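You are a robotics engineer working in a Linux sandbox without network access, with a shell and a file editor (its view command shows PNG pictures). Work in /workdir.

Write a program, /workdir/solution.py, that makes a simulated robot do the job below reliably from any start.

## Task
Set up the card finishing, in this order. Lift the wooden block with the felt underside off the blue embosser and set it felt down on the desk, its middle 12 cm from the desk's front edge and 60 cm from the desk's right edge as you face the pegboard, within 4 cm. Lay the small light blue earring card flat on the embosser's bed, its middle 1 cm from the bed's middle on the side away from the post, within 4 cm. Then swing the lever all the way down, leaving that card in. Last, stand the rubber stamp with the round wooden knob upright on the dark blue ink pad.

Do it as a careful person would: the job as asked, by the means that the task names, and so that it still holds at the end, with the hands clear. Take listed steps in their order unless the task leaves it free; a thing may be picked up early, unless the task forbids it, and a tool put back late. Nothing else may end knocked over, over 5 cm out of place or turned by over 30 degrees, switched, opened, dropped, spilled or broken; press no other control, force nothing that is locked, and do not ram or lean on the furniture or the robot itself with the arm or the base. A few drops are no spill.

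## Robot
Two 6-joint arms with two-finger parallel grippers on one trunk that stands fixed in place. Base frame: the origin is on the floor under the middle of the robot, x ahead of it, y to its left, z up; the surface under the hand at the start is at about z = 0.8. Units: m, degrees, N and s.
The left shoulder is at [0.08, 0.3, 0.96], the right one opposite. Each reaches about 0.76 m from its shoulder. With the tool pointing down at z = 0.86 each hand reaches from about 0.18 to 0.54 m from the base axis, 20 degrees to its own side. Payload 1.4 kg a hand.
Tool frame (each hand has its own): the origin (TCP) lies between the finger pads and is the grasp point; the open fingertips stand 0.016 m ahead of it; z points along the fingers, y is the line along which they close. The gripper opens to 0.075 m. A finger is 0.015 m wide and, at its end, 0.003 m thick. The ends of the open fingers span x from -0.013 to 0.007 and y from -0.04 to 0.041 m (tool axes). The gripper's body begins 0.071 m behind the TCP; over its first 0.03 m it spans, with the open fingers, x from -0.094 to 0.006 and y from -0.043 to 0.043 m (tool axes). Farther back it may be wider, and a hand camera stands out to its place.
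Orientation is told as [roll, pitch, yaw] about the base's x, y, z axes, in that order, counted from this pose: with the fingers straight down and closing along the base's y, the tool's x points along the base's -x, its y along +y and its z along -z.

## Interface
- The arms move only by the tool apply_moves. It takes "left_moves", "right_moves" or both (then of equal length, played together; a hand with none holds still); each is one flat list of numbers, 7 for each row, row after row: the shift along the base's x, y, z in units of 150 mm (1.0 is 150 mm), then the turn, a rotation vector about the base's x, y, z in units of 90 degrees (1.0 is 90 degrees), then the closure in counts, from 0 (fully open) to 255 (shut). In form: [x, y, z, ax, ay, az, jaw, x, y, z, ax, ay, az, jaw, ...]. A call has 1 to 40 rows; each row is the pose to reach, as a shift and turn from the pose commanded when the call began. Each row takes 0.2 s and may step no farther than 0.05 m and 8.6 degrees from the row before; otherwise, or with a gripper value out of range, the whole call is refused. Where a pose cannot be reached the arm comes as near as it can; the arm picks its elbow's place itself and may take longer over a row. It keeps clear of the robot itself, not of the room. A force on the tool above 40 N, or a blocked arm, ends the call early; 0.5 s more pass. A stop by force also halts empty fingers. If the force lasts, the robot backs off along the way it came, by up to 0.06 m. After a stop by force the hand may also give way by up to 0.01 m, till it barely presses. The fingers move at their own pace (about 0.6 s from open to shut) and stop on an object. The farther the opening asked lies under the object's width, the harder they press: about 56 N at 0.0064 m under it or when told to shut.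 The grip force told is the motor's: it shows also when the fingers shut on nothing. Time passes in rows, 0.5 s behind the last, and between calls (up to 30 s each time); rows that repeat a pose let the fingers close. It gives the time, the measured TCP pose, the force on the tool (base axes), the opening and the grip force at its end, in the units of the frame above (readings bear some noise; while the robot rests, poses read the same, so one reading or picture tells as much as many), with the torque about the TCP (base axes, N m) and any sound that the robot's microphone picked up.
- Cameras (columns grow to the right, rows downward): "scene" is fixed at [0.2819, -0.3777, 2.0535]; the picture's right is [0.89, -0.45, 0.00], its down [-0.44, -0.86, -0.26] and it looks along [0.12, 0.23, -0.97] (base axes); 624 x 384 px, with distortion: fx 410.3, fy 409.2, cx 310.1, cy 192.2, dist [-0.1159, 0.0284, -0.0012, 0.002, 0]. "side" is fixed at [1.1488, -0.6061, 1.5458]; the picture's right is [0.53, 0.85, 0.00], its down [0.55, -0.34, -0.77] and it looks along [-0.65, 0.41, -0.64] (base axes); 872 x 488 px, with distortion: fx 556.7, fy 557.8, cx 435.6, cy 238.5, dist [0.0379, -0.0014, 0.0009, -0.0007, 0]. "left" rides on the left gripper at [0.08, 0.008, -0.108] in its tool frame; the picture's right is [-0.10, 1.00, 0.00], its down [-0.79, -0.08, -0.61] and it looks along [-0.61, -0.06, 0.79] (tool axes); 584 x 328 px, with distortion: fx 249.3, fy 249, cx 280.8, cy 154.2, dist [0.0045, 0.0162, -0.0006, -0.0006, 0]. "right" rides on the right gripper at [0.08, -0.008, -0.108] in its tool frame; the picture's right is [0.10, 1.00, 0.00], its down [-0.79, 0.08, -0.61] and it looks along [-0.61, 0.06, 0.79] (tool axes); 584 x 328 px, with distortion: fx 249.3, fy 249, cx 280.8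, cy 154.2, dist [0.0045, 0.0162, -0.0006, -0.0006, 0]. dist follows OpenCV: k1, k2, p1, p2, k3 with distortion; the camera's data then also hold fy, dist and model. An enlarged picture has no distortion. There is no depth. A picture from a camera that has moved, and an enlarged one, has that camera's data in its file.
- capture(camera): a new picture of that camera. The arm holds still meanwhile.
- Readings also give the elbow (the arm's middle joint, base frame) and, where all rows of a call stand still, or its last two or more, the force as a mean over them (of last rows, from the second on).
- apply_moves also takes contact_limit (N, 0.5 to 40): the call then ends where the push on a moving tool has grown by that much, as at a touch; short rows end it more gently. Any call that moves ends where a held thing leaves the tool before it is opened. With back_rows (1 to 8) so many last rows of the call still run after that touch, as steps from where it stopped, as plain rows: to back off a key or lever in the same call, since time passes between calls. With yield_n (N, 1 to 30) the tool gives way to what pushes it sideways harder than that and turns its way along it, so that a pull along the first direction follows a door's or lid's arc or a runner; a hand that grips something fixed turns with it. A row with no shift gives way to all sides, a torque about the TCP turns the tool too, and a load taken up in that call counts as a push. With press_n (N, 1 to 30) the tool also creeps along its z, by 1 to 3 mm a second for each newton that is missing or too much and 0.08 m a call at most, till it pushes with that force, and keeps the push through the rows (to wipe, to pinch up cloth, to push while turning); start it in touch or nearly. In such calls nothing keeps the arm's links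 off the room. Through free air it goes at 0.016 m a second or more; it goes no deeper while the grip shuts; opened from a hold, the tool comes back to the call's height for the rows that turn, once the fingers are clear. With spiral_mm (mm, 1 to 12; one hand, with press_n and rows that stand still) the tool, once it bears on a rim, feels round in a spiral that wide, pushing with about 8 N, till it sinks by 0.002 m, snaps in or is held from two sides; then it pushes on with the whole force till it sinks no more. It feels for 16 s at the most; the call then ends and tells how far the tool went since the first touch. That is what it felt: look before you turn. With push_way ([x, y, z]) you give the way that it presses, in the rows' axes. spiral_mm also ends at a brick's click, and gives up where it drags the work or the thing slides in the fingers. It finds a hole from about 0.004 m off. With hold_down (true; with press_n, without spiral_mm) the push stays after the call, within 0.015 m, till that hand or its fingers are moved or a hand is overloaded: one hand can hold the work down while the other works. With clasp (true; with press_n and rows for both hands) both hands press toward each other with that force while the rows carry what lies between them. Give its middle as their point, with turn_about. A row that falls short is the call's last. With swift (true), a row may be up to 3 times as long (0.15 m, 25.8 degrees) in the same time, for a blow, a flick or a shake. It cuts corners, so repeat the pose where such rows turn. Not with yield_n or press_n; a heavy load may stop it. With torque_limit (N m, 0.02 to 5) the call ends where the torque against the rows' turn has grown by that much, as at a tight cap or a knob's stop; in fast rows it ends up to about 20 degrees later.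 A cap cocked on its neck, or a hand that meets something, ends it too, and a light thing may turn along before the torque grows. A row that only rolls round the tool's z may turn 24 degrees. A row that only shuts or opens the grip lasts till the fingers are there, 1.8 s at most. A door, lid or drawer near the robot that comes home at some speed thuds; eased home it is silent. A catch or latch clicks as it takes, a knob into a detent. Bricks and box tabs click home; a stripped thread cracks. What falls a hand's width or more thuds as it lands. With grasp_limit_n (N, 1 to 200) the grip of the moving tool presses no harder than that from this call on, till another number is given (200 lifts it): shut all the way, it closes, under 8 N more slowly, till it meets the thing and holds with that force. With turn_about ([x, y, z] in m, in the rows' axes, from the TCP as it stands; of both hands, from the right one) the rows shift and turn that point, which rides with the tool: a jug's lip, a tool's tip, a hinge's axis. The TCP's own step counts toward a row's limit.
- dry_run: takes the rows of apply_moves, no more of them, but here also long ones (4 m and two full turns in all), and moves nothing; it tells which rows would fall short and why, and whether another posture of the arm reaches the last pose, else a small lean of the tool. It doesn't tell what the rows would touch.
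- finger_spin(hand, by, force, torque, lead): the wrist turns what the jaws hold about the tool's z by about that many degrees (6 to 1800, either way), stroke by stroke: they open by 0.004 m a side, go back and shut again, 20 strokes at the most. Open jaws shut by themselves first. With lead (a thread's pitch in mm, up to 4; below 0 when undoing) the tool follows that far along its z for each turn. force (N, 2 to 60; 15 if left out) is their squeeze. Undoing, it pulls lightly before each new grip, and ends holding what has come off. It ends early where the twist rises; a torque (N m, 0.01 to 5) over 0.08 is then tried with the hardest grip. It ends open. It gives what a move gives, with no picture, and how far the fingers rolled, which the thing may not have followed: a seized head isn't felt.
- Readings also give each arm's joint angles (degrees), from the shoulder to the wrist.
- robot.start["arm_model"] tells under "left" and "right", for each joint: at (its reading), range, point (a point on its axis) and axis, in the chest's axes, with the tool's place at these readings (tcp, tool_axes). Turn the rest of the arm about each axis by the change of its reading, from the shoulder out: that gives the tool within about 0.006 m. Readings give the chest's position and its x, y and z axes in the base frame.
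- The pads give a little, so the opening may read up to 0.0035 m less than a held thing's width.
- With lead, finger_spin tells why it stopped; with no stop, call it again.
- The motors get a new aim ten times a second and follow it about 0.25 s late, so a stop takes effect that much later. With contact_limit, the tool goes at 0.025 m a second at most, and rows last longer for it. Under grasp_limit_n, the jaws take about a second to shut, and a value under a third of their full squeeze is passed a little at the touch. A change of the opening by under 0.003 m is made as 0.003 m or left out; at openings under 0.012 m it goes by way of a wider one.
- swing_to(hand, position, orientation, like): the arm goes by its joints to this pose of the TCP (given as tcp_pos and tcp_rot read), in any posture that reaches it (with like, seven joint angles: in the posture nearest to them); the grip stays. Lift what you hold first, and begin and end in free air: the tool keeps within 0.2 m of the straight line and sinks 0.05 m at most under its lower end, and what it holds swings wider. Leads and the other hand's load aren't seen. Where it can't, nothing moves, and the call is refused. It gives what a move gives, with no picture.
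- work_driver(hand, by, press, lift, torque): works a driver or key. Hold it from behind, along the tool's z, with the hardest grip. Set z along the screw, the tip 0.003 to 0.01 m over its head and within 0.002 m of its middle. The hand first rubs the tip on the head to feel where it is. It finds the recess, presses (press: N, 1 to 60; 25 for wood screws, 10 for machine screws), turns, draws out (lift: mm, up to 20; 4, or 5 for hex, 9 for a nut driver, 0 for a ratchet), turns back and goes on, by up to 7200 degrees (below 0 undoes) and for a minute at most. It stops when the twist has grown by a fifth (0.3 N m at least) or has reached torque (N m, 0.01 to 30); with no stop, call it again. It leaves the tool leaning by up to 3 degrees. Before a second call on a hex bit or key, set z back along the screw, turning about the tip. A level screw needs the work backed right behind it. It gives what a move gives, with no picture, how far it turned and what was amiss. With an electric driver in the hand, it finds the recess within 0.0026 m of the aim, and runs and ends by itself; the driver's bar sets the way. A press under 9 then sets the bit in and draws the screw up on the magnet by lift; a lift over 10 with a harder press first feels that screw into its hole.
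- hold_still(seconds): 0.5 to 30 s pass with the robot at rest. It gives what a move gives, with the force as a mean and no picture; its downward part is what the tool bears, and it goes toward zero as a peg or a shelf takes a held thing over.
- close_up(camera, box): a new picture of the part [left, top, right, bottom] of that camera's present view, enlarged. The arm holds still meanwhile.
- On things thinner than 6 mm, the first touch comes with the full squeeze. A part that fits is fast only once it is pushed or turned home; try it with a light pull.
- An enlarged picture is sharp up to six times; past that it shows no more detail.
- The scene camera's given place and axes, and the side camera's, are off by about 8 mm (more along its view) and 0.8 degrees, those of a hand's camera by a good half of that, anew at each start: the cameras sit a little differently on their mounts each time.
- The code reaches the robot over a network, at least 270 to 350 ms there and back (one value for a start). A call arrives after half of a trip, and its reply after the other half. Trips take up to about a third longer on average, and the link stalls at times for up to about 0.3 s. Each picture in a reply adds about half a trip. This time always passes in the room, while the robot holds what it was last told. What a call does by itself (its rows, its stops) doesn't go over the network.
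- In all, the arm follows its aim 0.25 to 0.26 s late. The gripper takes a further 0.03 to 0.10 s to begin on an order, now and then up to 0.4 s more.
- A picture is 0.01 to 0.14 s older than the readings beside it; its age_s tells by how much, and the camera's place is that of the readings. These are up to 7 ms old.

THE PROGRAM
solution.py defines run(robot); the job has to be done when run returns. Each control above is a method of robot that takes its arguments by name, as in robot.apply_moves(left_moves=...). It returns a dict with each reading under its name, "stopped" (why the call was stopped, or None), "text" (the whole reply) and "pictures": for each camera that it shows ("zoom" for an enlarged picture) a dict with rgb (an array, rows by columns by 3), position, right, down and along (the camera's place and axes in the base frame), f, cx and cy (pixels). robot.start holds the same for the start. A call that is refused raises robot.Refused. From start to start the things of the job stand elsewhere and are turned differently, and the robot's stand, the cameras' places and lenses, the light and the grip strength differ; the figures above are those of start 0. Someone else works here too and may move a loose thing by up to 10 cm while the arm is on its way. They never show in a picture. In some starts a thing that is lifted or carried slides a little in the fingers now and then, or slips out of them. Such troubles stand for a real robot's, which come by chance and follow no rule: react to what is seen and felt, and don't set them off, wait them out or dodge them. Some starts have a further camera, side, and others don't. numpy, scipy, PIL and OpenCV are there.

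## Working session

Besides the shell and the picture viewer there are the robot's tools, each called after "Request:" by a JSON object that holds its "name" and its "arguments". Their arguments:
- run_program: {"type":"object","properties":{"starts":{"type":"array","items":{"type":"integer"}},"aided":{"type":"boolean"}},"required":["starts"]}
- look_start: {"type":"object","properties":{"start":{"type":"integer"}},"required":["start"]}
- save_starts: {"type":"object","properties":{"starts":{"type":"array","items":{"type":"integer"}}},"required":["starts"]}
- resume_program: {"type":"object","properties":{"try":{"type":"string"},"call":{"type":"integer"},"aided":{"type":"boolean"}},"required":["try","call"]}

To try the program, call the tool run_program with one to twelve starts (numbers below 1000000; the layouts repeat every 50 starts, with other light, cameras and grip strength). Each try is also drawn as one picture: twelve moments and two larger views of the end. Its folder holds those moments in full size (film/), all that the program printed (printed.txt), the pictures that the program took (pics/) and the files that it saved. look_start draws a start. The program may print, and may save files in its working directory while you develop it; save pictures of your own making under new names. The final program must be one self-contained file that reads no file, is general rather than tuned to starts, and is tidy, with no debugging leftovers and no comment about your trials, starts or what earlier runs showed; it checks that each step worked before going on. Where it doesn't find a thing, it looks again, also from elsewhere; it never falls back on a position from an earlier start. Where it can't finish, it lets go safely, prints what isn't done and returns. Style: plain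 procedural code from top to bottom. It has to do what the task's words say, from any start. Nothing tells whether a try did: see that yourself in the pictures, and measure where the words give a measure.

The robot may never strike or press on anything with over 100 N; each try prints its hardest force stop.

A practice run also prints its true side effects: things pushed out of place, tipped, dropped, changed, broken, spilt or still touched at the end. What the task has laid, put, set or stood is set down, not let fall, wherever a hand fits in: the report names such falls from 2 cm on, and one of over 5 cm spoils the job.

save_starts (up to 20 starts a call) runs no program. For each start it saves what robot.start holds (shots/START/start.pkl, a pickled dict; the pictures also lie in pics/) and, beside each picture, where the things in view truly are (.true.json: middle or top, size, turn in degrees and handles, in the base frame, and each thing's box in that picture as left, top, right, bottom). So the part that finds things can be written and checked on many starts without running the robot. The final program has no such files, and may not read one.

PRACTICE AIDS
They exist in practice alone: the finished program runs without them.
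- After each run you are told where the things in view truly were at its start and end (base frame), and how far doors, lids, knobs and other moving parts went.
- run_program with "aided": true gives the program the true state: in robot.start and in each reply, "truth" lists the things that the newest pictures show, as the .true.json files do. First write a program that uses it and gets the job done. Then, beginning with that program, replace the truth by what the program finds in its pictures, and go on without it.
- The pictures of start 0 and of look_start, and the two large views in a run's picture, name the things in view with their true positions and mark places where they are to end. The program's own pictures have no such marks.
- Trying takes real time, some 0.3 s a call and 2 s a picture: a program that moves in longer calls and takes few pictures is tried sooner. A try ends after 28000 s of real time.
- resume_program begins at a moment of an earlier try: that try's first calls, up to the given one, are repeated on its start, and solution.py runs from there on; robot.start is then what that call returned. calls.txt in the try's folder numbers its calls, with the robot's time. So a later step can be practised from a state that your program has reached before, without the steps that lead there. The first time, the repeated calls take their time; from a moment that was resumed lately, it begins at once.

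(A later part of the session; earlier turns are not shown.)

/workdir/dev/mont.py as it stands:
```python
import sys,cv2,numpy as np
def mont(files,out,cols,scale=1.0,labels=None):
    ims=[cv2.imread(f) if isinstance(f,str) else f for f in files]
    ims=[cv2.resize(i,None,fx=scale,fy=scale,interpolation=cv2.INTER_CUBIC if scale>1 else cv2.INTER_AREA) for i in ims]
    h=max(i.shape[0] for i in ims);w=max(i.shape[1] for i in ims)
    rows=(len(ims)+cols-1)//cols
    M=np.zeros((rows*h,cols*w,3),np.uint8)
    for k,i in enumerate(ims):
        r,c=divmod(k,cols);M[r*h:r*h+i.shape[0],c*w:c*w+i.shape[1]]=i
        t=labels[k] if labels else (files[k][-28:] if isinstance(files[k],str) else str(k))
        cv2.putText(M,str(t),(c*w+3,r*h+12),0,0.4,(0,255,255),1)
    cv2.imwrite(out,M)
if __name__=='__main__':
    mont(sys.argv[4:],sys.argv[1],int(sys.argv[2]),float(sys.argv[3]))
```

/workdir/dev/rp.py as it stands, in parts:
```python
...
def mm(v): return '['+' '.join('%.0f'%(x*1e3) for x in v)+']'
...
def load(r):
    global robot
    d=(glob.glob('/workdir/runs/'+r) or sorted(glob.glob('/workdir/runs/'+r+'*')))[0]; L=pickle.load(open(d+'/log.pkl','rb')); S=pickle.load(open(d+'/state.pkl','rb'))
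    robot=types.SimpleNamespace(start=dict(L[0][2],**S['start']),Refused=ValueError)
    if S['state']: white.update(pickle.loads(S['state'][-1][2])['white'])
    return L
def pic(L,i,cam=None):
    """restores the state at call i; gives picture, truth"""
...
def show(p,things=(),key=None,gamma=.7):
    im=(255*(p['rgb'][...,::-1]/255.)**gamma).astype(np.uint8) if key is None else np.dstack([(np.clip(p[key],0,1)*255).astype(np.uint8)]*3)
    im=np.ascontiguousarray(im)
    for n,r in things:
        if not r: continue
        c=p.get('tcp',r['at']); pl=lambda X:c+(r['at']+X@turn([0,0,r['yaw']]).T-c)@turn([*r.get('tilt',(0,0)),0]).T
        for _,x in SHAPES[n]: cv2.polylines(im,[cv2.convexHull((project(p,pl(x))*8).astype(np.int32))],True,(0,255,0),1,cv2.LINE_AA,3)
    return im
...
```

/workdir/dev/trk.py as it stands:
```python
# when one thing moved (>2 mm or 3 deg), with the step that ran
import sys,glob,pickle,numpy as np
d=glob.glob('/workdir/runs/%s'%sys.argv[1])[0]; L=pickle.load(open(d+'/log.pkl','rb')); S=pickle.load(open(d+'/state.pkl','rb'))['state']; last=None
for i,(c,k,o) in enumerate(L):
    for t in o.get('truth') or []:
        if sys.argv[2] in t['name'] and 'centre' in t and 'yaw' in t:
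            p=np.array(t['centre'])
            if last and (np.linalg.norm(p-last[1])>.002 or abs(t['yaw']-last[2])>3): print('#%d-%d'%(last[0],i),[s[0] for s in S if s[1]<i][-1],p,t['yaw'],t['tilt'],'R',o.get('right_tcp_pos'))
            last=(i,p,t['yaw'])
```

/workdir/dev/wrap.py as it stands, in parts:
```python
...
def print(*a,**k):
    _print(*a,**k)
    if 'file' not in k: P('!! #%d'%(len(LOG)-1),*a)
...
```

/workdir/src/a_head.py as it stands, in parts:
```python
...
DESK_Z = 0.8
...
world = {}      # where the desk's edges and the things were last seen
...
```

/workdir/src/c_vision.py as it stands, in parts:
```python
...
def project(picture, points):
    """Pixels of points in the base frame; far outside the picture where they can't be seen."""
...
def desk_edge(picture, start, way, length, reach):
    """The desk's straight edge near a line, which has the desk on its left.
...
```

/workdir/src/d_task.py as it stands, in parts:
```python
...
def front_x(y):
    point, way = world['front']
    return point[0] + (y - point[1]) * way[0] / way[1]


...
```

Request:
{"name": "run_program", "arguments": {"starts": [80,50,52,53,55,56,57,58,59,61], "aided": true}}

```text
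start 80: the program ran to its end; ended at 527 s after 232 calls; force stops 0; side effects: none; picture: runs/040_start80/film.png
truly, at the start (base frame, m): felt wiping block middle [0.495, -0.095, 0.829], turned -90.0 degrees; desk front top [0.43, -0.1, 0.8], turned -90.0 degrees; earring card middle [0.473, -0.183, 0.8], turned 63.0 degrees; embosser bed top [0.51, -0.05, 0.812], turned -90.0 degrees; embosser lever middle [0.534, -0.05, 0.88], turned to -0.0 degrees (shut 0.0, open 45.0); rubber stamp middle [0.431, 0.222, 0.839], turned -69.0 degrees; ink pad middle [0.465, 0.106, 0.807], turned 48.0 degrees; blue jar lid middle [0.615, 0.265, 0.867], turned -90.0 degrees; white jar lid middle [0.615, 0.34, 0.867], turned -90.0 degrees; blue bead jar middle [0.615, 0.265, 0.835], turned -90.0 degrees; white bead jar middle [0.615, 0.34, 0.835], turned -90.0 degrees; red jar lid middle [0.615, 0.19, 0.867], turned -90.0 degrees; red bead jar middle [0.615, 0.19, 0.835], turned -90.0 degrees; bangle middle [0.62, 0.43, 0.803], turned -90.0 degrees; card embosser middle [0.515, -0.05, 0.821], turned -90.0 degrees; wide shallow drawer middle [0.493, -0.089, 0.698], slid to 0.0 (shut 0.0, open 0.36)
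truly, at the end (base frame, m): felt wiping block middle [0.424, -0.296, 0.817], turned -91.0 degrees; desk front top [0.43, -0.1, 0.8], turned -90.0 degrees; earring card middle [0.502, -0.046, 0.812], turned 90.0 degrees; embosser bed top [0.503, -0.049, 0.812], turned -89.0 degrees; embosser lever middle [0.527, -0.048, 0.88], turned to -0.0 degrees (shut 0.0, open 45.0); rubber stamp middle [0.468, 0.102, 0.854], turned -130.0 degrees; ink pad middle [0.465, 0.106, 0.807], turned 48.0 degrees
truly, parts that move: embosser lever turns from 0 (shut) to 45 (open) degrees: -0 at the start, -0 to 43.4 on the way, -0 at the end; wide shallow drawer slides from 0 (shut) to 360 (open) mm: 0 at the start, 0 to 0 on the way, 0 at the end; right top drawer slides from 0 (shut) to 360 (open) mm: 0 at the start, 0 to 0 on the way, 0 at the end; tare key slides from 0 (shut) to 2 (open) mm: -0 at the start, -0 to -0 on the way, -0 at the end; counter plus key slides from 0 (shut) to 2 (open) mm: -0 at the start, -0 to -0 on the way, -0 at the end; right middle drawer slides from 0 (shut) to 360 (open) mm: 0 at the start, 0 to 0 on the way, 0 at the end; counter zero key slides from 0 (shut) to 2 (open) mm: -0 at the start, -0 to -0 on the way, -0 at the end; spray bottle trigger turns from 0 (shut) to 20 (open) degrees: -0 at the start, -0 to -0 on the way, -0 at the end
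swing_lever: stopped in row 6 (right hand): the held thing left the tool; the commanded pose is now the measured one
All done.

start 50: the program ran to its end; ended at 522 s after 223 calls; force stops 0; side effects: none; picture: runs/040_start50/film.png
truly, at the start (base frame, m): felt wiping block middle [0.545, -0.045, 0.829], turned -90.0 degrees; desk front top [0.48, -0.05, 0.8], turned -90.0 degrees; earring card middle [0.431, -0.15, 0.8], turned -35.0 degrees; embosser bed top [0.56, 0.0, 0.812], turned -90.0 degrees; embosser lever middle [0.584, 0.0, 0.88], turned to -0.0 degrees (shut 0.0, open 45.0); rubber stamp middle [0.478, 0.204, 0.839], turned 108.0 degrees; ink pad middle [0.38, 0.093, 0.807], turned 147.0 degrees; blue jar lid middle [0.665, 0.315, 0.867], turned -90.0 degrees; blue bead jar middle [0.665, 0.315, 0.835], turned -90.0 degrees; red jar lid middle [0.665, 0.24, 0.867], turned -90.0 degrees; red bead jar middle [0.665, 0.24, 0.835], turned -90.0 degrees; white jar lid middle [0.665, 0.39, 0.867], turned -90.0 degrees; white bead jar middle [0.665, 0.39, 0.835], turned -90.0 degrees; bangle middle [0.67, 0.48, 0.803], turned -90.0 degrees; left top drawer middle [0.541, 0.546, 0.672], slid to 0.0 (shut 0.0, open 0.36); wide shallow drawer middle [0.543, -0.039, 0.698], slid to 0.0 (shut 0.0, open 0.36)
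truly, at the end (base frame, m): felt wiping block middle [0.467, -0.261, 0.817], turned -91.0 degrees; desk front top [0.48, -0.05, 0.8], turned -90.0 degrees; earring card middle [0.552, -0.001, 0.812], turned -21.0 degrees; embosser bed top [0.556, 0.002, 0.812], turned -89.0 degrees; embosser lever middle [0.58, 0.002, 0.88], turned to -0.0 degrees (shut 0.0, open 45.0); rubber stamp middle [0.381, 0.09, 0.854], turned 146.0 degrees; ink pad middle [0.38, 0.093, 0.807], turned 147.0 degrees
truly, parts that move: embosser lever turns from 0 (shut) to 45 (open) degrees: -0 at the start, -0 to 43.6 on the way, -0 at the end; left top drawer slides from 0 (shut) to 360 (open) mm: 0 at the start, 0 to 0 on the way, 0 at the end; wide shallow drawer slides from 0 (shut) to 360 (open) mm: 0 at the start, 0 to 0 on the way, 0 at the end; right top drawer slides from 0 (shut) to 360 (open) mm: 0 at the start, 0 to 0 on the way, 0 at the end; right middle drawer slides from 0 (shut) to 360 (open) mm: 0 at the start, 0 to 0 on the way, 0 at the end; counter plus key slides from 0 (shut) to 2 (open) mm: -0 at the start, -0 to -0 on the way, -0 at the end; tare key slides from 0 (shut) to 2 (open) mm: -0 at the start, -0 to -0 on the way, -0 at the end; counter zero key slides from 0 (shut) to 2 (open) mm: -0 at the start, -0 to -0 on the way, -0 at the end
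get_card_ready: no sight of the card
All done.

start 52: the program ran to its end; ended at 472 s after 200 calls; force stops 0; side effects: none; picture: runs/040_start52/film.png
truly, at the start (base frame, m): felt wiping block middle [0.495, 0.005, 0.829], turned -90.0 degrees; desk front top [0.43, 0.0, 0.8], turned -90.0 degrees; earring card middle [0.526, -0.074, 0.8], turned -78.0 degrees; embosser bed top [0.51, 0.05, 0.812], turned -90.0 degrees; embosser lever middle [0.534, 0.05, 0.88], turned to -0.0 degrees (shut 0.0, open 45.0); rubber stamp middle [0.54, 0.294, 0.839], turned 84.0 degrees; ink pad middle [0.372, 0.134, 0.807], turned -87.0 degrees; red jar lid middle [0.615, 0.29, 0.867], turned -90.0 degrees; red bead jar middle [0.615, 0.29, 0.835], turned -90.0 degrees; blue jar lid middle [0.615, 0.365, 0.867], turned -90.0 degrees; blue bead jar middle [0.615, 0.365, 0.835], turned -90.0 degrees; white jar lid middle [0.615, 0.44, 0.867], turned -90.0 degrees; white bead jar middle [0.615, 0.44, 0.835], turned -90.0 degrees; index card middle [0.615, -0.47, 0.801], turned -90.0 degrees; card embosser middle [0.515, 0.05, 0.821], turned -90.0 degrees; bangle middle [0.62, 0.53, 0.803], turned -90.0 degrees
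truly, at the end (base frame, m): felt wiping block middle [0.406, -0.218, 0.817], turned -91.0 degrees; desk front top [0.43, 0.0, 0.8], turned -90.0 degrees; earring card middle [0.499, 0.051, 0.812], turned -44.0 degrees; embosser bed top [0.51, 0.05, 0.812], turned -90.0 degrees; embosser lever middle [0.534, 0.05, 0.88], turned to -0.0 degrees (shut 0.0, open 45.0); rubber stamp middle [0.379, 0.133, 0.854], turned 96.0 degrees; ink pad middle [0.372, 0.134, 0.807], turned -87.0 degrees
truly, parts that move: embosser lever turns from 0 (shut) to 45 (open) degrees: -0 at the start, -0 to 43.6 on the way, -0 at the end; right top drawer slides from 0 (shut) to 360 (open) mm: 0 at the start, 0 to 0 on the way, 0 at the end; wide shallow drawer slides from 0 (shut) to 360 (open) mm: 0 at the start, 0 to 0 on the way, 0 at the end; counter plus key slides from 0 (shut) to 2 (open) mm: -0 at the start, -0 to -0 on the way, -0 at the end; tare key slides from 0 (shut) to 2 (open) mm: -0 at the start, -0 to -0 on the way, -0 at the end; counter zero key slides from 0 (shut) to 2 (open) mm: -0 at the start, -0 to -0 on the way, -0 at the end; right middle drawer slides from 0 (shut) to 360 (open) mm: 0 at the start, 0 to 0 on the way, 0 at the end; mirror light key slides from 0 (shut) to 2 (open) mm: -0 at the start, -0 to -0 on the way, -0 at the end
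All done.

start 53: the program ran to its end; ended at 486 s after 209 calls; force stops 0; side effects: none; picture: runs/040_start53/film.png
truly, at the start (base frame, m): felt wiping block middle [0.495, -0.045, 0.829], turned -90.0 degrees; desk front top [0.43, -0.05, 0.8], turned -90.0 degrees; earring card middle [0.444, -0.157, 0.8], turned 168.0 degrees; embosser bed top [0.51, 0.0, 0.812], turned -90.0 degrees; embosser lever middle [0.534, 0.0, 0.88], turned to -0.0 degrees (shut 0.0, open 45.0); rubber stamp middle [0.49, 0.245, 0.839], turned -92.0 degrees; ink pad middle [0.411, 0.194, 0.807], turned 165.0 degrees; blue jar lid middle [0.615, 0.315, 0.867], turned -90.0 degrees; red jar lid middle [0.615, 0.24, 0.867], turned -90.0 degrees; blue bead jar middle [0.615, 0.315, 0.835], turned -90.0 degrees; red bead jar middle [0.615, 0.24, 0.835], turned -90.0 degrees; white jar lid middle [0.615, 0.39, 0.867], turned -90.0 degrees; white bead jar middle [0.615, 0.39, 0.835], turned -90.0 degrees; bangle middle [0.62, 0.48, 0.803], turned -90.0 degrees; index card middle [0.615, -0.52, 0.801], turned -90.0 degrees; card embosser middle [0.515, 0.0, 0.821], turned -90.0 degrees
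truly, at the end (base frame, m): felt wiping block middle [0.385, -0.247, 0.817], turned -90.0 degrees; desk front top [0.43, -0.05, 0.8], turned -90.0 degrees; earring card middle [0.501, 0.0, 0.812], turned -153.0 degrees; embosser bed top [0.51, 0.0, 0.812], turned -90.0 degrees; embosser lever middle [0.534, 0.0, 0.88], turned to -0.0 degrees (shut 0.0, open 45.0); rubber stamp middle [0.414, 0.196, 0.854], turned -15.0 degrees; ink pad middle [0.411, 0.194, 0.807], turned 165.0 degrees
truly, parts that move: embosser lever turns from 0 (shut) to 45 (open) degrees: -0 at the start, -0 to 43.7 on the way, -0 at the end; wide shallow drawer slides from 0 (shut) to 360 (open) mm: 0 at the start, 0 to 0 on the way, 0 at the end; right top drawer slides from 0 (shut) to 360 (open) mm: 0 at the start, 0 to 0 on the way, 0 at the end; tare key slides from 0 (shut) to 2 (open) mm: -0 at the start, -0 to -0 on the way, -0 at the end; counter plus key slides from 0 (shut) to 2 (open) mm: -0 at the start, -0 to -0 on the way, -0 at the end; right middle drawer slides from 0 (shut) to 360 (open) mm: 0 at the start, 0 to 0 on the way, 0 at the end; mirror light key slides from 0 (shut) to 2 (open) mm: -0 at the start, -0 to -0 on the way, -0 at the end; counter zero key slides from 0 (shut) to 2 (open) mm: -0 at the start, -0 to -0 on the way, -0 at the end
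get_card_ready: no sight of the card
All done.

start 55: the program ran to its end; ended at 467 s after 207 calls; force stops 0; side effects: none; picture: runs/040_start55/film.png
truly, at the start (base frame, m): felt wiping block middle [0.495, -0.095, 0.829], turned -90.0 degrees; desk front top [0.43, -0.1, 0.8], turned -90.0 degrees; earring card middle [0.48, -0.18, 0.8], turned -35.0 degrees; embosser bed top [0.51, -0.05, 0.812], turned -90.0 degrees; embosser lever middle [0.534, -0.05, 0.88], turned to -0.0 degrees (shut 0.0, open 45.0); rubber stamp middle [0.43, 0.203, 0.839], turned -146.0 degrees; ink pad middle [0.333, 0.16, 0.807], turned -2.0 degrees; white jar lid middle [0.615, 0.34, 0.867], turned -90.0 degrees; blue jar lid middle [0.615, 0.265, 0.867], turned -90.0 degrees; white bead jar middle [0.615, 0.34, 0.835], turned -90.0 degrees; blue bead jar middle [0.615, 0.265, 0.835], turned -90.0 degrees; red jar lid middle [0.615, 0.19, 0.867], turned -90.0 degrees; red bead jar middle [0.615, 0.19, 0.835], turned -90.0 degrees; bangle middle [0.62, 0.43, 0.803], turned -90.0 degrees; card embosser middle [0.515, -0.05, 0.821], turned -90.0 degrees; wide shallow drawer middle [0.493, -0.089, 0.698], slid to 0.0 (shut 0.0, open 0.36)
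truly, at the end (base frame, m): felt wiping block middle [0.415, -0.29, 0.817], turned -90.0 degrees; desk front top [0.43, -0.1, 0.8], turned -90.0 degrees; earring card middle [0.502, -0.049, 0.812], turned -17.0 degrees; embosser bed top [0.508, -0.049, 0.812], turned -90.0 degrees; embosser lever middle [0.532, -0.049, 0.88], turned to -0.0 degrees (shut 0.0, open 45.0); rubber stamp middle [0.332, 0.157, 0.854], turned 177.0 degrees; ink pad middle [0.333, 0.16, 0.807], turned -2.0 degrees
truly, parts that move: embosser lever turns from 0 (shut) to 45 (open) degrees: -0 at the start, -0 to 43.8 on the way, -0 at the end; wide shallow drawer slides from 0 (shut) to 360 (open) mm: 0 at the start, 0 to 0 on the way, 0 at the end; right top drawer slides from 0 (shut) to 360 (open) mm: 0 at the start, 0 to 0 on the way, 0 at the end; tare key slides from 0 (shut) to 2 (open) mm: -0 at the start, -0 to -0 on the way, -0 at the end; counter plus key slides from 0 (shut) to 2 (open) mm: -0 at the start, -0 to -0 on the way, -0 at the end; right middle drawer slides from 0 (shut) to 360 (open) mm: 0 at the start, 0 to 0 on the way, 0 at the end; counter zero key slides from 0 (shut) to 2 (open) mm: -0 at the start, -0 to -0 on the way, -0 at the end; mirror light key slides from 0 (shut) to 2 (open) mm: -0 at the start, -0 to -0 on the way, -0 at the end
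get_card_ready: no sight of the card
All done.

start 56: the program ran to its end; ended at 448 s after 189 calls; force stops 0; side effects: none; picture: runs/040_start56/film.png
truly, at the start (base frame, m): felt wiping block middle [0.495, -0.045, 0.829], turned -90.0 degrees; desk front top [0.43, -0.05, 0.8], turned -90.0 degrees; earring card middle [0.396, -0.075, 0.8], turned -175.0 degrees; embosser bed top [0.51, 0.0, 0.812], turned -90.0 degrees; embosser lever middle [0.534, 0.0, 0.88], turned to -0.0 degrees (shut 0.0, open 45.0); rubber stamp middle [0.537, 0.234, 0.839], turned -124.0 degrees; ink pad middle [0.354, 0.095, 0.807], turned 6.0 degrees; blue jar lid middle [0.615, 0.315, 0.867], turned -90.0 degrees; blue bead jar middle [0.615, 0.315, 0.835], turned -90.0 degrees; red jar lid middle [0.615, 0.24, 0.867], turned -90.0 degrees; red bead jar middle [0.615, 0.24, 0.835], turned -90.0 degrees; white jar lid middle [0.615, 0.39, 0.867], turned -90.0 degrees; white bead jar middle [0.615, 0.39, 0.835], turned -90.0 degrees; bangle middle [0.62, 0.48, 0.803], turned -90.0 degrees; index card middle [0.615, -0.52, 0.801], turned -90.0 degrees; card embosser middle [0.515, 0.0, 0.821], turned -90.0 degrees
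truly, at the end (base frame, m): felt wiping block middle [0.405, -0.253, 0.817], turned -90.0 degrees; desk front top [0.43, -0.05, 0.8], turned -90.0 degrees; earring card middle [0.497, -0.001, 0.812], turned -143.0 degrees; embosser bed top [0.51, 0.0, 0.812], turned -90.0 degrees; embosser lever middle [0.534, 0.0, 0.88], turned to -0.0 degrees (shut 0.0, open 45.0); rubber stamp middle [0.354, 0.093, 0.854], turned -171.0 degrees; ink pad middle [0.354, 0.095, 0.807], turned 6.0 degrees
truly, parts that move: embosser lever turns from 0 (shut) to 45 (open) degrees: -0 at the start, -0 to 43.7 on the way, -0 at the end; wide shallow drawer slides from 0 (shut) to 360 (open) mm: 0 at the start, 0 to 0 on the way, 0 at the end; right top drawer slides from 0 (shut) to 360 (open) mm: 0 at the start, 0 to 0 on the way, 0 at the end; tare key slides from 0 (shut) to 2 (open) mm: -0 at the start, -0 to -0 on the way, -0 at the end; right middle drawer slides from 0 (shut) to 360 (open) mm: 0 at the start, 0 to 0 on the way, 0 at the end; counter plus key slides from 0 (shut) to 2 (open) mm: -0 at the start, -0 to -0 on the way, -0 at the end; counter zero key slides from 0 (shut) to 2 (open) mm: -0 at the start, -0 to -0 on the way, -0 at the end; mirror light key slides from 0 (shut) to 2 (open) mm: -0 at the start, -0 to -0 on the way, -0 at the end
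All done.

start 57: the program ran to its end; ended at 468 s after 201 calls; force stops 0; side effects: none; picture: runs/040_start57/film.png
truly, at the start (base frame, m): felt wiping block middle [0.495, -0.045, 0.829], turned -90.0 degrees; desk front top [0.43, -0.05, 0.8], turned -90.0 degrees; earring card middle [0.509, -0.127, 0.8], turned -19.0 degrees; embosser bed top [0.51, 0.0, 0.812], turned -90.0 degrees; embosser lever middle [0.534, 0.0, 0.88], turned to -0.0 degrees (shut 0.0, open 45.0); rubber stamp middle [0.499, 0.289, 0.839], turned 167.0 degrees; ink pad middle [0.369, 0.056, 0.807], turned -140.0 degrees; blue jar lid middle [0.615, 0.315, 0.867], turned -90.0 degrees; blue bead jar middle [0.615, 0.315, 0.835], turned -90.0 degrees; red jar lid middle [0.615, 0.24, 0.867], turned -90.0 degrees; red bead jar middle [0.615, 0.24, 0.835], turned -90.0 degrees; white jar lid middle [0.615, 0.39, 0.867], turned -90.0 degrees; white bead jar middle [0.615, 0.39, 0.835], turned -90.0 degrees; bangle middle [0.62, 0.48, 0.803], turned -90.0 degrees; index card middle [0.615, -0.52, 0.801], turned -90.0 degrees; card embosser middle [0.515, 0.0, 0.821], turned -90.0 degrees
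truly, at the end (base frame, m): felt wiping block middle [0.405, -0.247, 0.817], turned -91.0 degrees; desk front top [0.43, -0.05, 0.8], turned -90.0 degrees; earring card middle [0.501, 0.001, 0.812], turned 14.0 degrees; embosser bed top [0.51, 0.0, 0.812], turned -90.0 degrees; embosser lever middle [0.534, 0.0, 0.88], turned to -0.0 degrees (shut 0.0, open 45.0); rubber stamp middle [0.375, 0.053, 0.854], turned -137.0 degrees; ink pad middle [0.369, 0.056, 0.807], turned -140.0 degrees
truly, parts that move: embosser lever turns from 0 (shut) to 45 (open) degrees: -0 at the start, -0 to 43.9 on the way, -0 at the end; wide shallow drawer slides from 0 (shut) to 360 (open) mm: 0 at the start, 0 to 0 on the way, 0 at the end; right top drawer slides from 0 (shut) to 360 (open) mm: 0 at the start, 0 to 0 on the way, 0 at the end; tare key slides from 0 (shut) to 2 (open) mm: -0 at the start, -0 to -0 on the way, -0 at the end; counter plus key slides from 0 (shut) to 2 (open) mm: -0 at the start, -0 to -0 on the way, -0 at the end; mirror light key slides from 0 (shut) to 2 (open) mm: -0 at the start, -0 to -0 on the way, -0 at the end; right middle drawer slides from 0 (shut) to 360 (open) mm: 0 at the start, 0 to 0 on the way, 0 at the end; counter zero key slides from 0 (shut) to 2 (open) mm: -0 at the start, -0 to -0 on the way, -0 at the end
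All done.

start 58: the program ran to its end; ended at 427 s after 172 calls; force stops 0; side effects: none; picture: runs/040_start58/film.png
truly, at the start (base frame, m): felt wiping block middle [0.545, -0.095, 0.829], turned -90.0 degrees; desk front top [0.48, -0.1, 0.8], turned -90.0 degrees; earring card middle [0.432, -0.2, 0.8], turned -142.0 degrees; embosser bed top [0.56, -0.05, 0.812], turned -90.0 degrees; embosser lever middle [0.584, -0.05, 0.88], turned to -0.0 degrees (shut 0.0, open 45.0); rubber stamp middle [0.542, 0.149, 0.839], turned -165.0 degrees; ink pad middle [0.374, 0.089, 0.807], turned -58.0 degrees; blue jar lid middle [0.665, 0.265, 0.867], turned -90.0 degrees; white jar lid middle [0.665, 0.34, 0.867], turned -90.0 degrees; blue bead jar middle [0.665, 0.265, 0.835], turned -90.0 degrees; white bead jar middle [0.665, 0.34, 0.835], turned -90.0 degrees; red jar lid middle [0.665, 0.19, 0.867], turned -90.0 degrees; red bead jar middle [0.665, 0.19, 0.835], turned -90.0 degrees; bangle middle [0.67, 0.43, 0.803], turned -90.0 degrees; card embosser middle [0.565, -0.05, 0.821], turned -90.0 degrees; wide shallow drawer middle [0.543, -0.089, 0.698], slid to 0.0 (shut 0.0, open 0.36)
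truly, at the end (base frame, m): felt wiping block middle [0.447, -0.314, 0.817], turned -121.0 degrees; desk front top [0.48, -0.1, 0.8], turned -90.0 degrees; earring card middle [0.543, -0.049, 0.812], turned -118.0 degrees; embosser bed top [0.56, -0.05, 0.812], turned -90.0 degrees; embosser lever middle [0.584, -0.05, 0.88], turned to -0.0 degrees (shut 0.0, open 45.0); rubber stamp middle [0.378, 0.085, 0.854], turned 122.0 degrees; ink pad middle [0.374, 0.089, 0.807], turned -58.0 degrees
truly, parts that move: embosser lever turns from 0 (shut) to 45 (open) degrees: -0 at the start, -0 to 43.8 on the way, -0 at the end; wide shallow drawer slides from 0 (shut) to 360 (open) mm: 0 at the start, 0 to 0 on the way, 0 at the end; right top drawer slides from 0 (shut) to 360 (open) mm: 0 at the start, 0 to 0 on the way, 0 at the end; right middle drawer slides from 0 (shut) to 360 (open) mm: 0 at the start, 0 to 0 on the way, 0 at the end; counter plus key slides from 0 (shut) to 2 (open) mm: -0 at the start, -0 to -0 on the way, -0 at the end; counter zero key slides from 0 (shut) to 2 (open) mm: -0 at the start, -0 to -0 on the way, -0 at the end; tare key slides from 0 (shut) to 2 (open) mm: -0 at the start, -0 to -0 on the way, -0 at the end; mirror head turns from 0 (shut) to 35 (open) degrees: 0 at the start, 0 to 0 on the way, 0 at the end
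All done.

start 59: the program ran to its end; ended at 424 s after 176 calls; force stops 0; side effects: none; picture: runs/040_start59/film.png
truly, at the start (base frame, m): felt wiping block middle [0.495, -0.095, 0.829], turned -90.0 degrees; desk front top [0.43, -0.1, 0.8], turned -90.0 degrees; earring card middle [0.541, -0.202, 0.8], turned 173.0 degrees; embosser bed top [0.51, -0.05, 0.812], turned -90.0 degrees; embosser lever middle [0.534, -0.05, 0.88], turned to -0.0 degrees (shut 0.0, open 45.0); rubber stamp middle [0.46, 0.168, 0.839], turned 133.0 degrees; ink pad middle [0.341, 0.008, 0.807], turned 97.0 degrees; blue jar lid middle [0.615, 0.265, 0.867], turned -90.0 degrees; white jar lid middle [0.615, 0.34, 0.867], turned -90.0 degrees; blue bead jar middle [0.615, 0.265, 0.835], turned -90.0 degrees; white bead jar middle [0.615, 0.34, 0.835], turned -90.0 degrees; red jar lid middle [0.615, 0.19, 0.867], turned -90.0 degrees; red bead jar middle [0.615, 0.19, 0.835], turned -90.0 degrees; bangle middle [0.62, 0.43, 0.803], turned -90.0 degrees; card embosser middle [0.515, -0.05, 0.821], turned -90.0 degrees; wide shallow drawer middle [0.493, -0.089, 0.698], slid to 0.0 (shut 0.0, open 0.36)
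truly, at the end (base frame, m): felt wiping block middle [0.409, -0.307, 0.817], turned -91.0 degrees; desk front top [0.43, -0.1, 0.8], turned -90.0 degrees; earring card middle [0.499, -0.049, 0.812], turned -149.0 degrees; embosser bed top [0.51, -0.05, 0.812], turned -90.0 degrees; embosser lever middle [0.534, -0.05, 0.88], turned to -0.0 degrees (shut 0.0, open 45.0); rubber stamp middle [0.346, 0.004, 0.854], turned 92.0 degrees; ink pad middle [0.341, 0.008, 0.807], turned 97.0 degrees
truly, parts that move: embosser lever turns from 0 (shut) to 45 (open) degrees: -0 at the start, -0 to 43.7 on the way, -0 at the end; wide shallow drawer slides from 0 (shut) to 360 (open) mm: 0 at the start, 0 to 0 on the way, 0 at the end; right top drawer slides from 0 (shut) to 360 (open) mm: 0 at the start, 0 to 0 on the way, 0 at the end; tare key slides from 0 (shut) to 2 (open) mm: -0 at the start, -0 to -0 on the way, -0 at the end; counter plus key slides from 0 (shut) to 2 (open) mm: -0 at the start, -0 to -0 on the way, -0 at the end; right middle drawer slides from 0 (shut) to 360 (open) mm: 0 at the start, 0 to 0 on the way, 0 at the end; counter zero key slides from 0 (shut) to 2 (open) mm: -0 at the start, -0 to -0 on the way, -0 at the end; mirror head turns from 0 (shut) to 35 (open) degrees: 0 at the start, 0 to 0 on the way, 0 at the end
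All done.

start 61: the program ran to its end; ended at 480 s after 200 calls; force stops 0; side effects: none; picture: runs/040_start61/film.png
truly, at the start (base frame, m): felt wiping block middle [0.495, 0.005, 0.829], turned -90.0 degrees; desk front top [0.43, 0.0, 0.8], turned -90.0 degrees; earring card middle [0.554, -0.076, 0.8], turned -8.0 degrees; embosser bed top [0.51, 0.05, 0.812], turned -90.0 degrees; embosser lever middle [0.534, 0.05, 0.88], turned to -0.0 degrees (shut 0.0, open 45.0); rubber stamp middle [0.49, 0.356, 0.839], turned -1.0 degrees; ink pad middle [0.367, 0.106, 0.807], turned -140.0 degrees; red jar lid middle [0.615, 0.29, 0.867], turned -90.0 degrees; red bead jar middle [0.615, 0.29, 0.835], turned -90.0 degrees; blue jar lid middle [0.615, 0.365, 0.867], turned -90.0 degrees; blue bead jar middle [0.615, 0.365, 0.835], turned -90.0 degrees; white jar lid middle [0.615, 0.44, 0.867], turned -90.0 degrees; white bead jar middle [0.615, 0.44, 0.835], turned -90.0 degrees; index card middle [0.615, -0.47, 0.801], turned -90.0 degrees; card embosser middle [0.515, 0.05, 0.821], turned -90.0 degrees; bangle middle [0.62, 0.53, 0.803], turned -90.0 degrees
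truly, at the end (base frame, m): felt wiping block middle [0.412, -0.2, 0.817], turned -90.0 degrees; desk front top [0.43, 0.0, 0.8], turned -90.0 degrees; earring card middle [0.501, 0.048, 0.812], turned 35.0 degrees; embosser bed top [0.51, 0.05, 0.812], turned -90.0 degrees; embosser lever middle [0.534, 0.05, 0.88], turned to -0.0 degrees (shut 0.0, open 45.0); rubber stamp middle [0.373, 0.105, 0.854], turned 39.0 degrees; ink pad middle [0.367, 0.106, 0.807], turned -140.0 degrees
truly, parts that move: embosser lever turns from 0 (shut) to 45 (open) degrees: -0 at the start, -0 to 43.6 on the way, -0 at the end; right top drawer slides from 0 (shut) to 360 (open) mm: 0 at the start, 0 to 0 on the way, 0 at the end; wide shallow drawer slides from 0 (shut) to 360 (open) mm: 0 at the start, 0 to 0 on the way, 0 at the end; counter plus key slides from 0 (shut) to 2 (open) mm: -0 at the start, -0 to -0 on the way, -0 at the end; tare key slides from 0 (shut) to 2 (open) mm: -0 at the start, -0 to -0 on the way, -0 at the end; counter zero key slides from 0 (shut) to 2 (open) mm: -0 at the start, -0 to -0 on the way, -0 at the end; mirror light key slides from 0 (shut) to 2 (open) mm: -0 at the start, -0 to -0 on the way, -0 at the end; mirror head turns from 0 (shut) to 35 (open) degrees: 0 at the start, 0 to 0 on the way, 0 at the end
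All done.
```

```bash
cd /workdir && python3 dev/acc.py 040; grep -B12 -A3 "held thing" runs/040_start80/log.txt | cut -c1-170 | head -40; for s in 50 53 55; do echo "--- $s"; grep -B7 "no sight" runs/040_start$s/log.txt | cut -c1-150; python3 dev/trk.py 040_start$s earring | head -3 | cut -c1-140; done; python3 dev/trk.py 040_start53 block | cut -c1-140; sed -n '/== move_block/,/== lay_card/p' runs/040_start53/log.txt | cut -c1-150 | head -22
```

```text
040_start50   block [7 -11]   goal est [6 -12]   seen off [12 -4]   | card [6 -3]    emb [-4 2]   lev 43.6 | stamp [-2 2]    dyaw -1 z 854 t 520
040_start52   block [-4 -18]  goal est [-5 -17]  seen off [-1 -10]  | card [-1 1]    emb [0 0]    lev 43.6 | stamp [1 7]     dyaw 3 z 854 t 470
040_start53   block [-25 3]   goal est [-25 2]   seen off [3 -2]    | card [1 0]     emb [0 0]    lev 43.7 | stamp [-2 -3]   dyaw 0 z 854 t 485
040_start55   block [5 10]    goal est [-0 10]   seen off [17 2]    | card [4 0]     emb [-2 1]   lev 43.8 | stamp [-1 -3]   dyaw -1 z 854 t 465
040_start56   block [-5 -3]   goal est [-2 -0]   seen off [-3 1]    | card [-3 -1]   emb [0 0]    lev 43.7 | stamp [-0 -2]   dyaw 3 z 854 t 447
040_start57   block [-5 3]    goal est [-1 3]    seen off [-6 -2]   | card [1 1]     emb [0 0]    lev 43.9 | stamp [-3 6]    dyaw 3 z 854 t 466
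040_start58   block [-13 -14] goal est [-5 -14]  seen off [-10 3]   | card [-7 1]    emb [0 0]    lev 43.8 | stamp [6 1]     dyaw 0 z 854 t 425
040_start59   block [-1 -7]   goal est [-4 -4]   seen off [1 -8]    | card [-1 1]    emb [0 0]    lev 43.7 | stamp [-5 -4]   dyaw -5 z 854 t 422
040_start61   block [2 0]     goal est [2 2]     seen off [-0 -4]   | card [1 -2]    emb [0 0]    lev 43.6 | stamp [-4 5]    dyaw -1 z 854 t 478
040_start80   block [14 4]    goal est [9 -4]    seen off [11 12]   | card [9 3]     emb [-7 1]   lev 43.4 | stamp [-1 -5]   dyaw 2 z 854 t 526
 #156 travel right [112 -595 1000] err [1 -2 -2] q [-80   7   0  92  71  90   0]
 #157 scene sees block NONE
 #157 scene sees card NONE
 #158 grip 0.008 -> 0.0078 0.0 
 #160 travel right [507 -50 991] err [-2 -3 2] q [ 20  45   0  44  81  74 109]
 #161 right sees embosser [517 -47 803] y-4 tilt 1 -4 a0.77 v0.77 err [2 3 3] yaw -4
 #162 move [508 -51 974] err [2 -1 -0] 1 * 
 #163 right sees embosser [518 -47 807] y-5 tilt 0 -4 a0.79 v0.67 err [3 3 7] yaw -5
 #165 move [508 -51 970] err [-1 -0 0] 0 * 
 #166 right sees embosser [517 -46 806] y-5 tilt 0 -4 a0.77 v0.68 err [2 4 6] yaw -5
 #167 move [508 -51 952] err [-2 -0 4] 0  
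   push [504 -47 937] ang 1.2 slid -0.4 | #168 true -0.0 [566 -50] F [ 0 -1  6] dq [1 3 4] g 8.5 4
#169 STOPPED stopped in row 6 (right hand): the held thing left the tool; the commanded pose is now the measured one
   push [450 -44 865] ang 41.8 slid 1.9 | #170 true 41.0 [566 -50] F [-2 -3 23] dq [5 0 6] g 7.7 0
   push [448 -44 860] ang 43.9 slid 2.8 | #171 true 43.3 [566 -50] F [-2 -2 24] dq [4 0 7] g 7.7 0
   push [448 -45 858] ang 44.7 slid 2.5 | #172 true 43.3 [566 -50] F [ 2 -1 27] dq [5 1 7] g 7.7 0
   push [447 -45 855] ang 45.8 slid 2.6 | #173 true 43.4 [566 -50] F [ 2  0 28] dq [5 1 8] g 7.7 0
   push [446 -45 854] ang 46.1 slid 3.1 | #174 true 43.4 [566 -50] F [-2 -3 30] dq [6 0 8] g 7.7 0
   REACHED None
#176 STOPPED stopped in row 6 (right hand): the held thing left the tool; the commanded pose is now the measured one
!! #176 swing_lever: stopped in row 6 (right hand): the held thing left the tool; the commanded pose is now the measured one
== let_go #176 t=397
 #178 grip 0.075 -> 0.075 0.1 
== swing_lever #179 t=400
--- 50
 #24 right sees card [432 -149 797] y49 tilt -2 2 a1.00 v1.00 err [1 1 -3] yaw -6
 #25 move [434 -143 821] err [-1 -1 -1] 0 * 
 #32 drag [432 -143 797] [-16 -259 0] card[492 -145 800] y-33 t0
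 #34 travel right [410 -403 873] err [0 1 -2] q [-18  26   0  96  51  93  27]
 #35 right sees card NONE
 #36 right sees card NONE
 #37 right sees card NONE
!! #37 get_card_ready: no sight of the card
#24-25 slide_card_near_edge [ 0.492 -0.145  0.8  ] -33.0 0 R [0.4334, -0.1442, 0.8204]
#50-51 slide_card_near_edge [ 0.466 -0.364  0.8  ] -43.0 0 R [0.4622, -0.3787, 0.8145]
#51-52 slide_card_near_edge [ 0.459 -0.377  0.8  ] -43.0 0 R [0.4541, -0.3922, 0.8145]
--- 53
 #24 right sees card [443 -154 797] y77 tilt 0 0 a1.00 v1.00 err [-1 3 -3] yaw -1
 #25 move [447 -148 821] err [-0 -0 -0] 0 * 
 #34 drag [445 -148 797] [-70 -243 0] card[412 -115 800] y168 t0
 #35 travel right [375 -397 873] err [-0 -0 -3] q [-15  27   0  97  57  90 -15]
 #36 right sees card NONE
 #37 right sees card NONE
 #38 right sees card NONE
!! #38 get_card_ready: no sight of the card
#24-25 slide_card_near_edge [ 0.412 -0.115  0.8  ] 168.0 0 R [0.4465, -0.1484, 0.8212]
#52-53 slide_card_near_edge [ 0.374 -0.321  0.8  ] 164.0 0 R [0.3795, -0.3378, 0.8155]
#53-54 slide_card_near_edge [ 0.369 -0.332  0.8  ] 164.0 0 R [0.3743, -0.3497, 0.8159]
--- 55
 #24 right sees card [480 -178 798] y52 tilt -2 0 a1.00 v1.00 err [0 2 -2] yaw -3
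 #25 move [484 -172 822] err [-0 -1 -1] 0 * 
 #32 drag [482 -172 798] [-76 -239 0] card[537 -177 800] y-35 t0
 #34 travel right [406 -418 874] err [0 0 -3] q [-22  33   0  86  61  90  23]
 #35 right sees card NONE
 #36 right sees card NONE
 #37 right sees card NONE
!! #37 get_card_ready: no sight of the card
#24-25 slide_card_near_edge [ 0.537 -0.177  0.8  ] -35.0 0 R [0.4838, -0.1728, 0.8216]
#50-51 slide_card_near_edge [ 0.475 -0.368  0.8  ] -39.0 0 R [0.4684, -0.3841, 0.8152]
#51-52 slide_card_near_edge [ 0.46  -0.385  0.8  ] -40.0 0 R [0.4523, -0.4014, 0.8153]
#94-95 move_block [ 0.494 -0.045  0.851] -90.0 0 R [0.4928, -0.048, 0.8583]
#95-96 move_block [ 0.385 -0.247  0.857] -89.0 1 R [0.3829, -0.2533, 0.8603]
#96-97 move_block [ 0.385 -0.247  0.842] -90.0 1 R [0.3827, -0.2538, 0.8455]
#97-98 move_block [ 0.385 -0.247  0.817] -90.0 0 R [0.3827, -0.253, 0.8194]
== move_block #81 t=178
 #84 travel right [112 -595 1000] err [2 -0 0] q [-80   7   0  92  72  90   0]
 #86 grip 0.065 -> 0.065 0.0 block[495 -45 829] y-90 t0
 #89 travel right [493 -105 896] err [1 -1 3] q [ 14  38   0  77  52  47 -71]
 #90 right sees block [495 -43 812] y-91 tilt 0 -0 a0.98 v1.00 err [-0 2 -0] yaw -1
 #91 move [494 -82 873] err [-2 0 -2] 1  
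 #92 right sees block [495 -42 811] y-91 tilt 1 0 a0.95 v1.00 err [-0 3 -1] yaw -1
 #93 move [495 -46 838] err [-2 -1 -2] 1 * 
 #94 grip 0.000 -> 0.0395 30.5 block[495 -45 829] y-90 t0
 #95 move [494 -47 861] err [-1 -1 -3] 0 * block[494 -45 851] y-90 t0
 #96 move [385 -253 861] err [-2 -0 -1] 0  block[385 -247 857] y-89 t1
 #97 move [385 -253 849] err [-2 -1 -3] 0 * block[385 -247 842] y-90 t1
 #98 move [385 -253 815] err [-2 0 5] 0  block[385 -247 817] y-90 t0
 #99 move [385 -253 805] err [-1 1 14] 1  block[385 -247 817] y-90 t0
 #101 grip 0.065 -> 0.0655 0.1 block[385 -247 817] y-90 t0
 #106 travel right [112 -595 1000] err [1 1 -4] q [-80   7   0  92  71  90   0]
 #107 scene sees block NONE
== lay_card #107 t=244
== move_block #112 t=253
 #115 travel right [112 -595 1000] err [1 -1 -2] q [-80   7   0  92  71  90   0]
 #116 scene sees block NONE
== slide_card_over_edge #116 t=261
```

```bash
cd /workdir && cat dev/ed.py; python3 dev/ed.py '040*'
```

```text
# desk edge in the slide_card_over_edge pictures of all runs, against the truth
import sys; exec(open('/workdir/dev/rp.py').read())
ims=[]; E=[]
for pat in sys.argv[1:]:
  for d in sorted(glob.glob('/workdir/runs/'+pat)):
    r=d.split('/')[-1]; L=load(r)
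    for i,(n,k,o) in enumerate(L):
        if k.get('tag')!='slide_card_over_edge' or k.get('camera')!='right' or not k.get('found') or not k['found'][0][1]: continue
        p,T=pic(L,i); card=locate(unhidden(p,'card'),'card',k['found'][0][2],.12); lp=levelled(p,card['tilt'])
        world['card']=card; e=desk_edge(without(lp,'card'), np.array([front_x(card['at'][1]), card['at'][1] + 0.09, card['at'][2]]),heading(-90), 0.22, 0.04)
        tin=T['earring card']['centre'][0]-(T['desk front']['top'][0]-.14)
        ins=(card['at']-e[0])@np.cross(UP,e[1]) if e else np.nan
        E.append((ins-tin)*1e3)
        if not abs(ins-tin)<.0025:
            print(r,i,'true %.0f seen %.1f'%(tin*1e3,ins*1e3),e and e[1].round(3),'front %.0f'%(front_x(card['at'][1])*1e3),'card z %.0f'%(card['at'][2]*1e3),card['tilt'].round(1))
            im=show(p,[('card',card)])
            if e: cv2.polylines(im,[project(lp,e[0]+np.linspace(-.1,.1,9)[:,None]*e[1]).astype(np.int32)],False,(0,0,255),1)
            cv2.putText(im,'%s %d'%(r,i),(5,15),0,.5,(0,255,255)); ims.append(im)
print(len(E),np.round(E,1))
ims=ims[:4]+[np.zeros_like(ims[0])]*(len(ims[:4])%2) if ims else []
if ims: cv2.imwrite('dev/m1.png',np.vstack([np.hstack(ims[j:j+2]) for j in range(0,len(ims),2)]))
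22 [ 0.4  0.4 -0.   0.2 -0.1  1.   0.4  1.5 -0.  -0.4 -0.2  0.1 -0.3  0.7  0.1  1.  -0.3  0.8  0.4  0.1  0.4 -0.5]
```

```bash
cd /workdir && cat > dev/fe.py <<'E'
# front edge: scene estimate, hand estimate (look_round), hand estimate (at the card), truth
import sys; exec(open('/workdir/dev/rp.py').read())
ims=[]
for pat in sys.argv[1:]:
  for d in sorted(glob.glob('/workdir/runs/'+pat)):
    r=d.split('/')[-1]; L=load(r)
    idx=[i for i,(n,k,o) in enumerate(L) if k.get('tag')=='look_round' and k.get('camera')=='right' and not k.get('found')]
    if not idx: print(r,'none'); continue
    i=idx[0]; p,T=pic(L,i); true=T['desk front']['top'][0]-.14
    way=world['front'][1]; y=world['embosser']['at'][1]-0.3
    e=desk_edge(p,np.array([front_x(y+.06),y+.06,DESK_Z]),way,.16,.05)
    yb=T['desk front']['top'][1]-.2
    s='%s scene %.0f (at block %.0f) hand %s slope %.3f shift %s'%(r.ljust(12),(front_x(y)-true)*1e3,(front_x(yb)-true)*1e3,e and '%.0f'%((e[0][0]-true)*1e3),way[0],mm(world['shift']))
    print(s)
    if abs(front_x(y)-true)>.012 and (not e or abs(e[0][0]-true)>.012):
        im=show(p)
        if e: cv2.polylines(im,[project(p,e[0]+np.linspace(-.1,.1,9)[:,None]*e[1]).astype(np.int32)],False,(0,0,255),1)
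        cv2.polylines(im,[project(p,np.array([[true,y+v,.8] for v in np.linspace(-.1,.1,9)])).astype(np.int32)],False,(0,255,0),1)
        ims.append(im)
ims=ims[:4]+[np.zeros_like(ims[0])]*(len(ims[:4])%2) if ims else []
if ims: cv2.imwrite('dev/m1.png',np.vstack([np.hstack(ims[j:j+2]) for j in range(0,len(ims),2)]))
E
python3 dev/fe.py '03[789]*' '040*'
```

```text
037_start0   scene 3 (at block 3) hand 1 slope 0.001 shift [2 -9 -0]
037_start1   scene -6 (at block -6) hand 0 slope 0.002 shift [10 12 -0]
037_start25  scene 0 (at block 0) hand 12 slope -0.001 shift [-7 -4 -0]
037_start26  scene -5 (at block -5) hand 1 slope -0.005 shift [-9 8 -0]
037_start29  scene 0 (at block -0) hand 2 slope 0.003 shift [-1 -10 -0]
037_start32  scene 1 (at block 1) hand 6 slope -0.001 shift [-3 9 -0]
037_start35  scene -16 (at block -16) hand -2 slope -0.010 shift [-8 8 0]
037_start8   scene -7 (at block -7) hand -4 slope -0.000 shift [-10 -13 -0]
038_start10  scene -8 (at block -8) hand -4 slope 0.004 shift [-23 9 -0]
038_start13  scene -0 (at block -1) hand 3 slope 0.002 shift [4 -11 0]
038_start14  scene 3 (at block 3) hand 4 slope 0.002 shift [15 -15 -0]
038_start15  scene 3 (at block 3) hand 5 slope 0.010 shift [8 1 -0]
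038_start17  scene -7 (at block -7) hand 1 slope -0.008 shift [8 -11 -0]
038_start18  scene -5 (at block -4) hand -3 slope -0.006 shift [2 -19 -0]
038_start19  scene 2 (at block 2) hand -3 slope -0.009 shift [-10 -22 -0]
038_start22  scene -3 (at block -2) hand -5 slope -0.013 shift [-0 1 -0]
038_start23  scene 2 (at block 2) hand 8 slope 0.008 shift [7 -5 0]
038_start24  scene -3 (at block -2) hand 7 slope -0.010 shift [-1 8 -0]
039_start27  scene -4 (at block -4) hand -3 slope -0.006 shift [-7 17 0]
039_start28  scene 2 (at block 2) hand 5 slope 0.004 shift [4 -16 -0]
039_start30  scene 9 (at block 9) hand 7 slope 0.012 shift [12 9 0]
039_start31  scene -8 (at block -8) hand 0 slope -0.000 shift [-11 7 -0]
039_start33  scene -6 (at block -5) hand 3 slope -0.014 shift [5 35 -0]
039_start34  scene -6 (at block -6) hand -4 slope -0.005 shift [4 -20 -0]
039_start36  scene -3 (at block -3) hand 6 slope 0.003 shift [-23 8 0]
039_start37  scene -1 (at block -1) hand 4 slope -0.000 shift [-4 19 -0]
039_start38  scene -3 (at block -2) hand 10 slope -0.011 shift [17 17 -0]
039_start60  scene 1 (at block 0) hand -3 slope 0.009 shift [0 -6 -0]
040_start50  scene 6 (at block 6) hand -1 slope 0.007 shift [7 -7 -0]
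040_start52  scene -5 (at block -5) hand -4 slope -0.007 shift [-15 15 -0]
040_start53  scene -25 (at block -25) hand None slope -0.003 shift [1 -11 -0]
040_start55  scene 0 (at block -0) hand 1 slope 0.004 shift [-2 -11 -0]
040_start56  scene -2 (at block -2) hand 6 slope 0.006 shift [-1 13 -0]
040_start57  scene -1 (at block -1) hand -1 slope -0.003 shift [3 -16 -0]
040_start58  scene -5 (at block -5) hand -6 slope 0.012 shift [-10 13 -0]
040_start59  scene -5 (at block -4) hand -7 slope -0.005 shift [-16 -0 -0]
040_start61  scene 2 (at block 2) hand -3 slope 0.008 shift [10 -11 -0]
040_start80  scene -1 (at block -0) hand 9 slope -0.007 shift [-10 -1 0]
```

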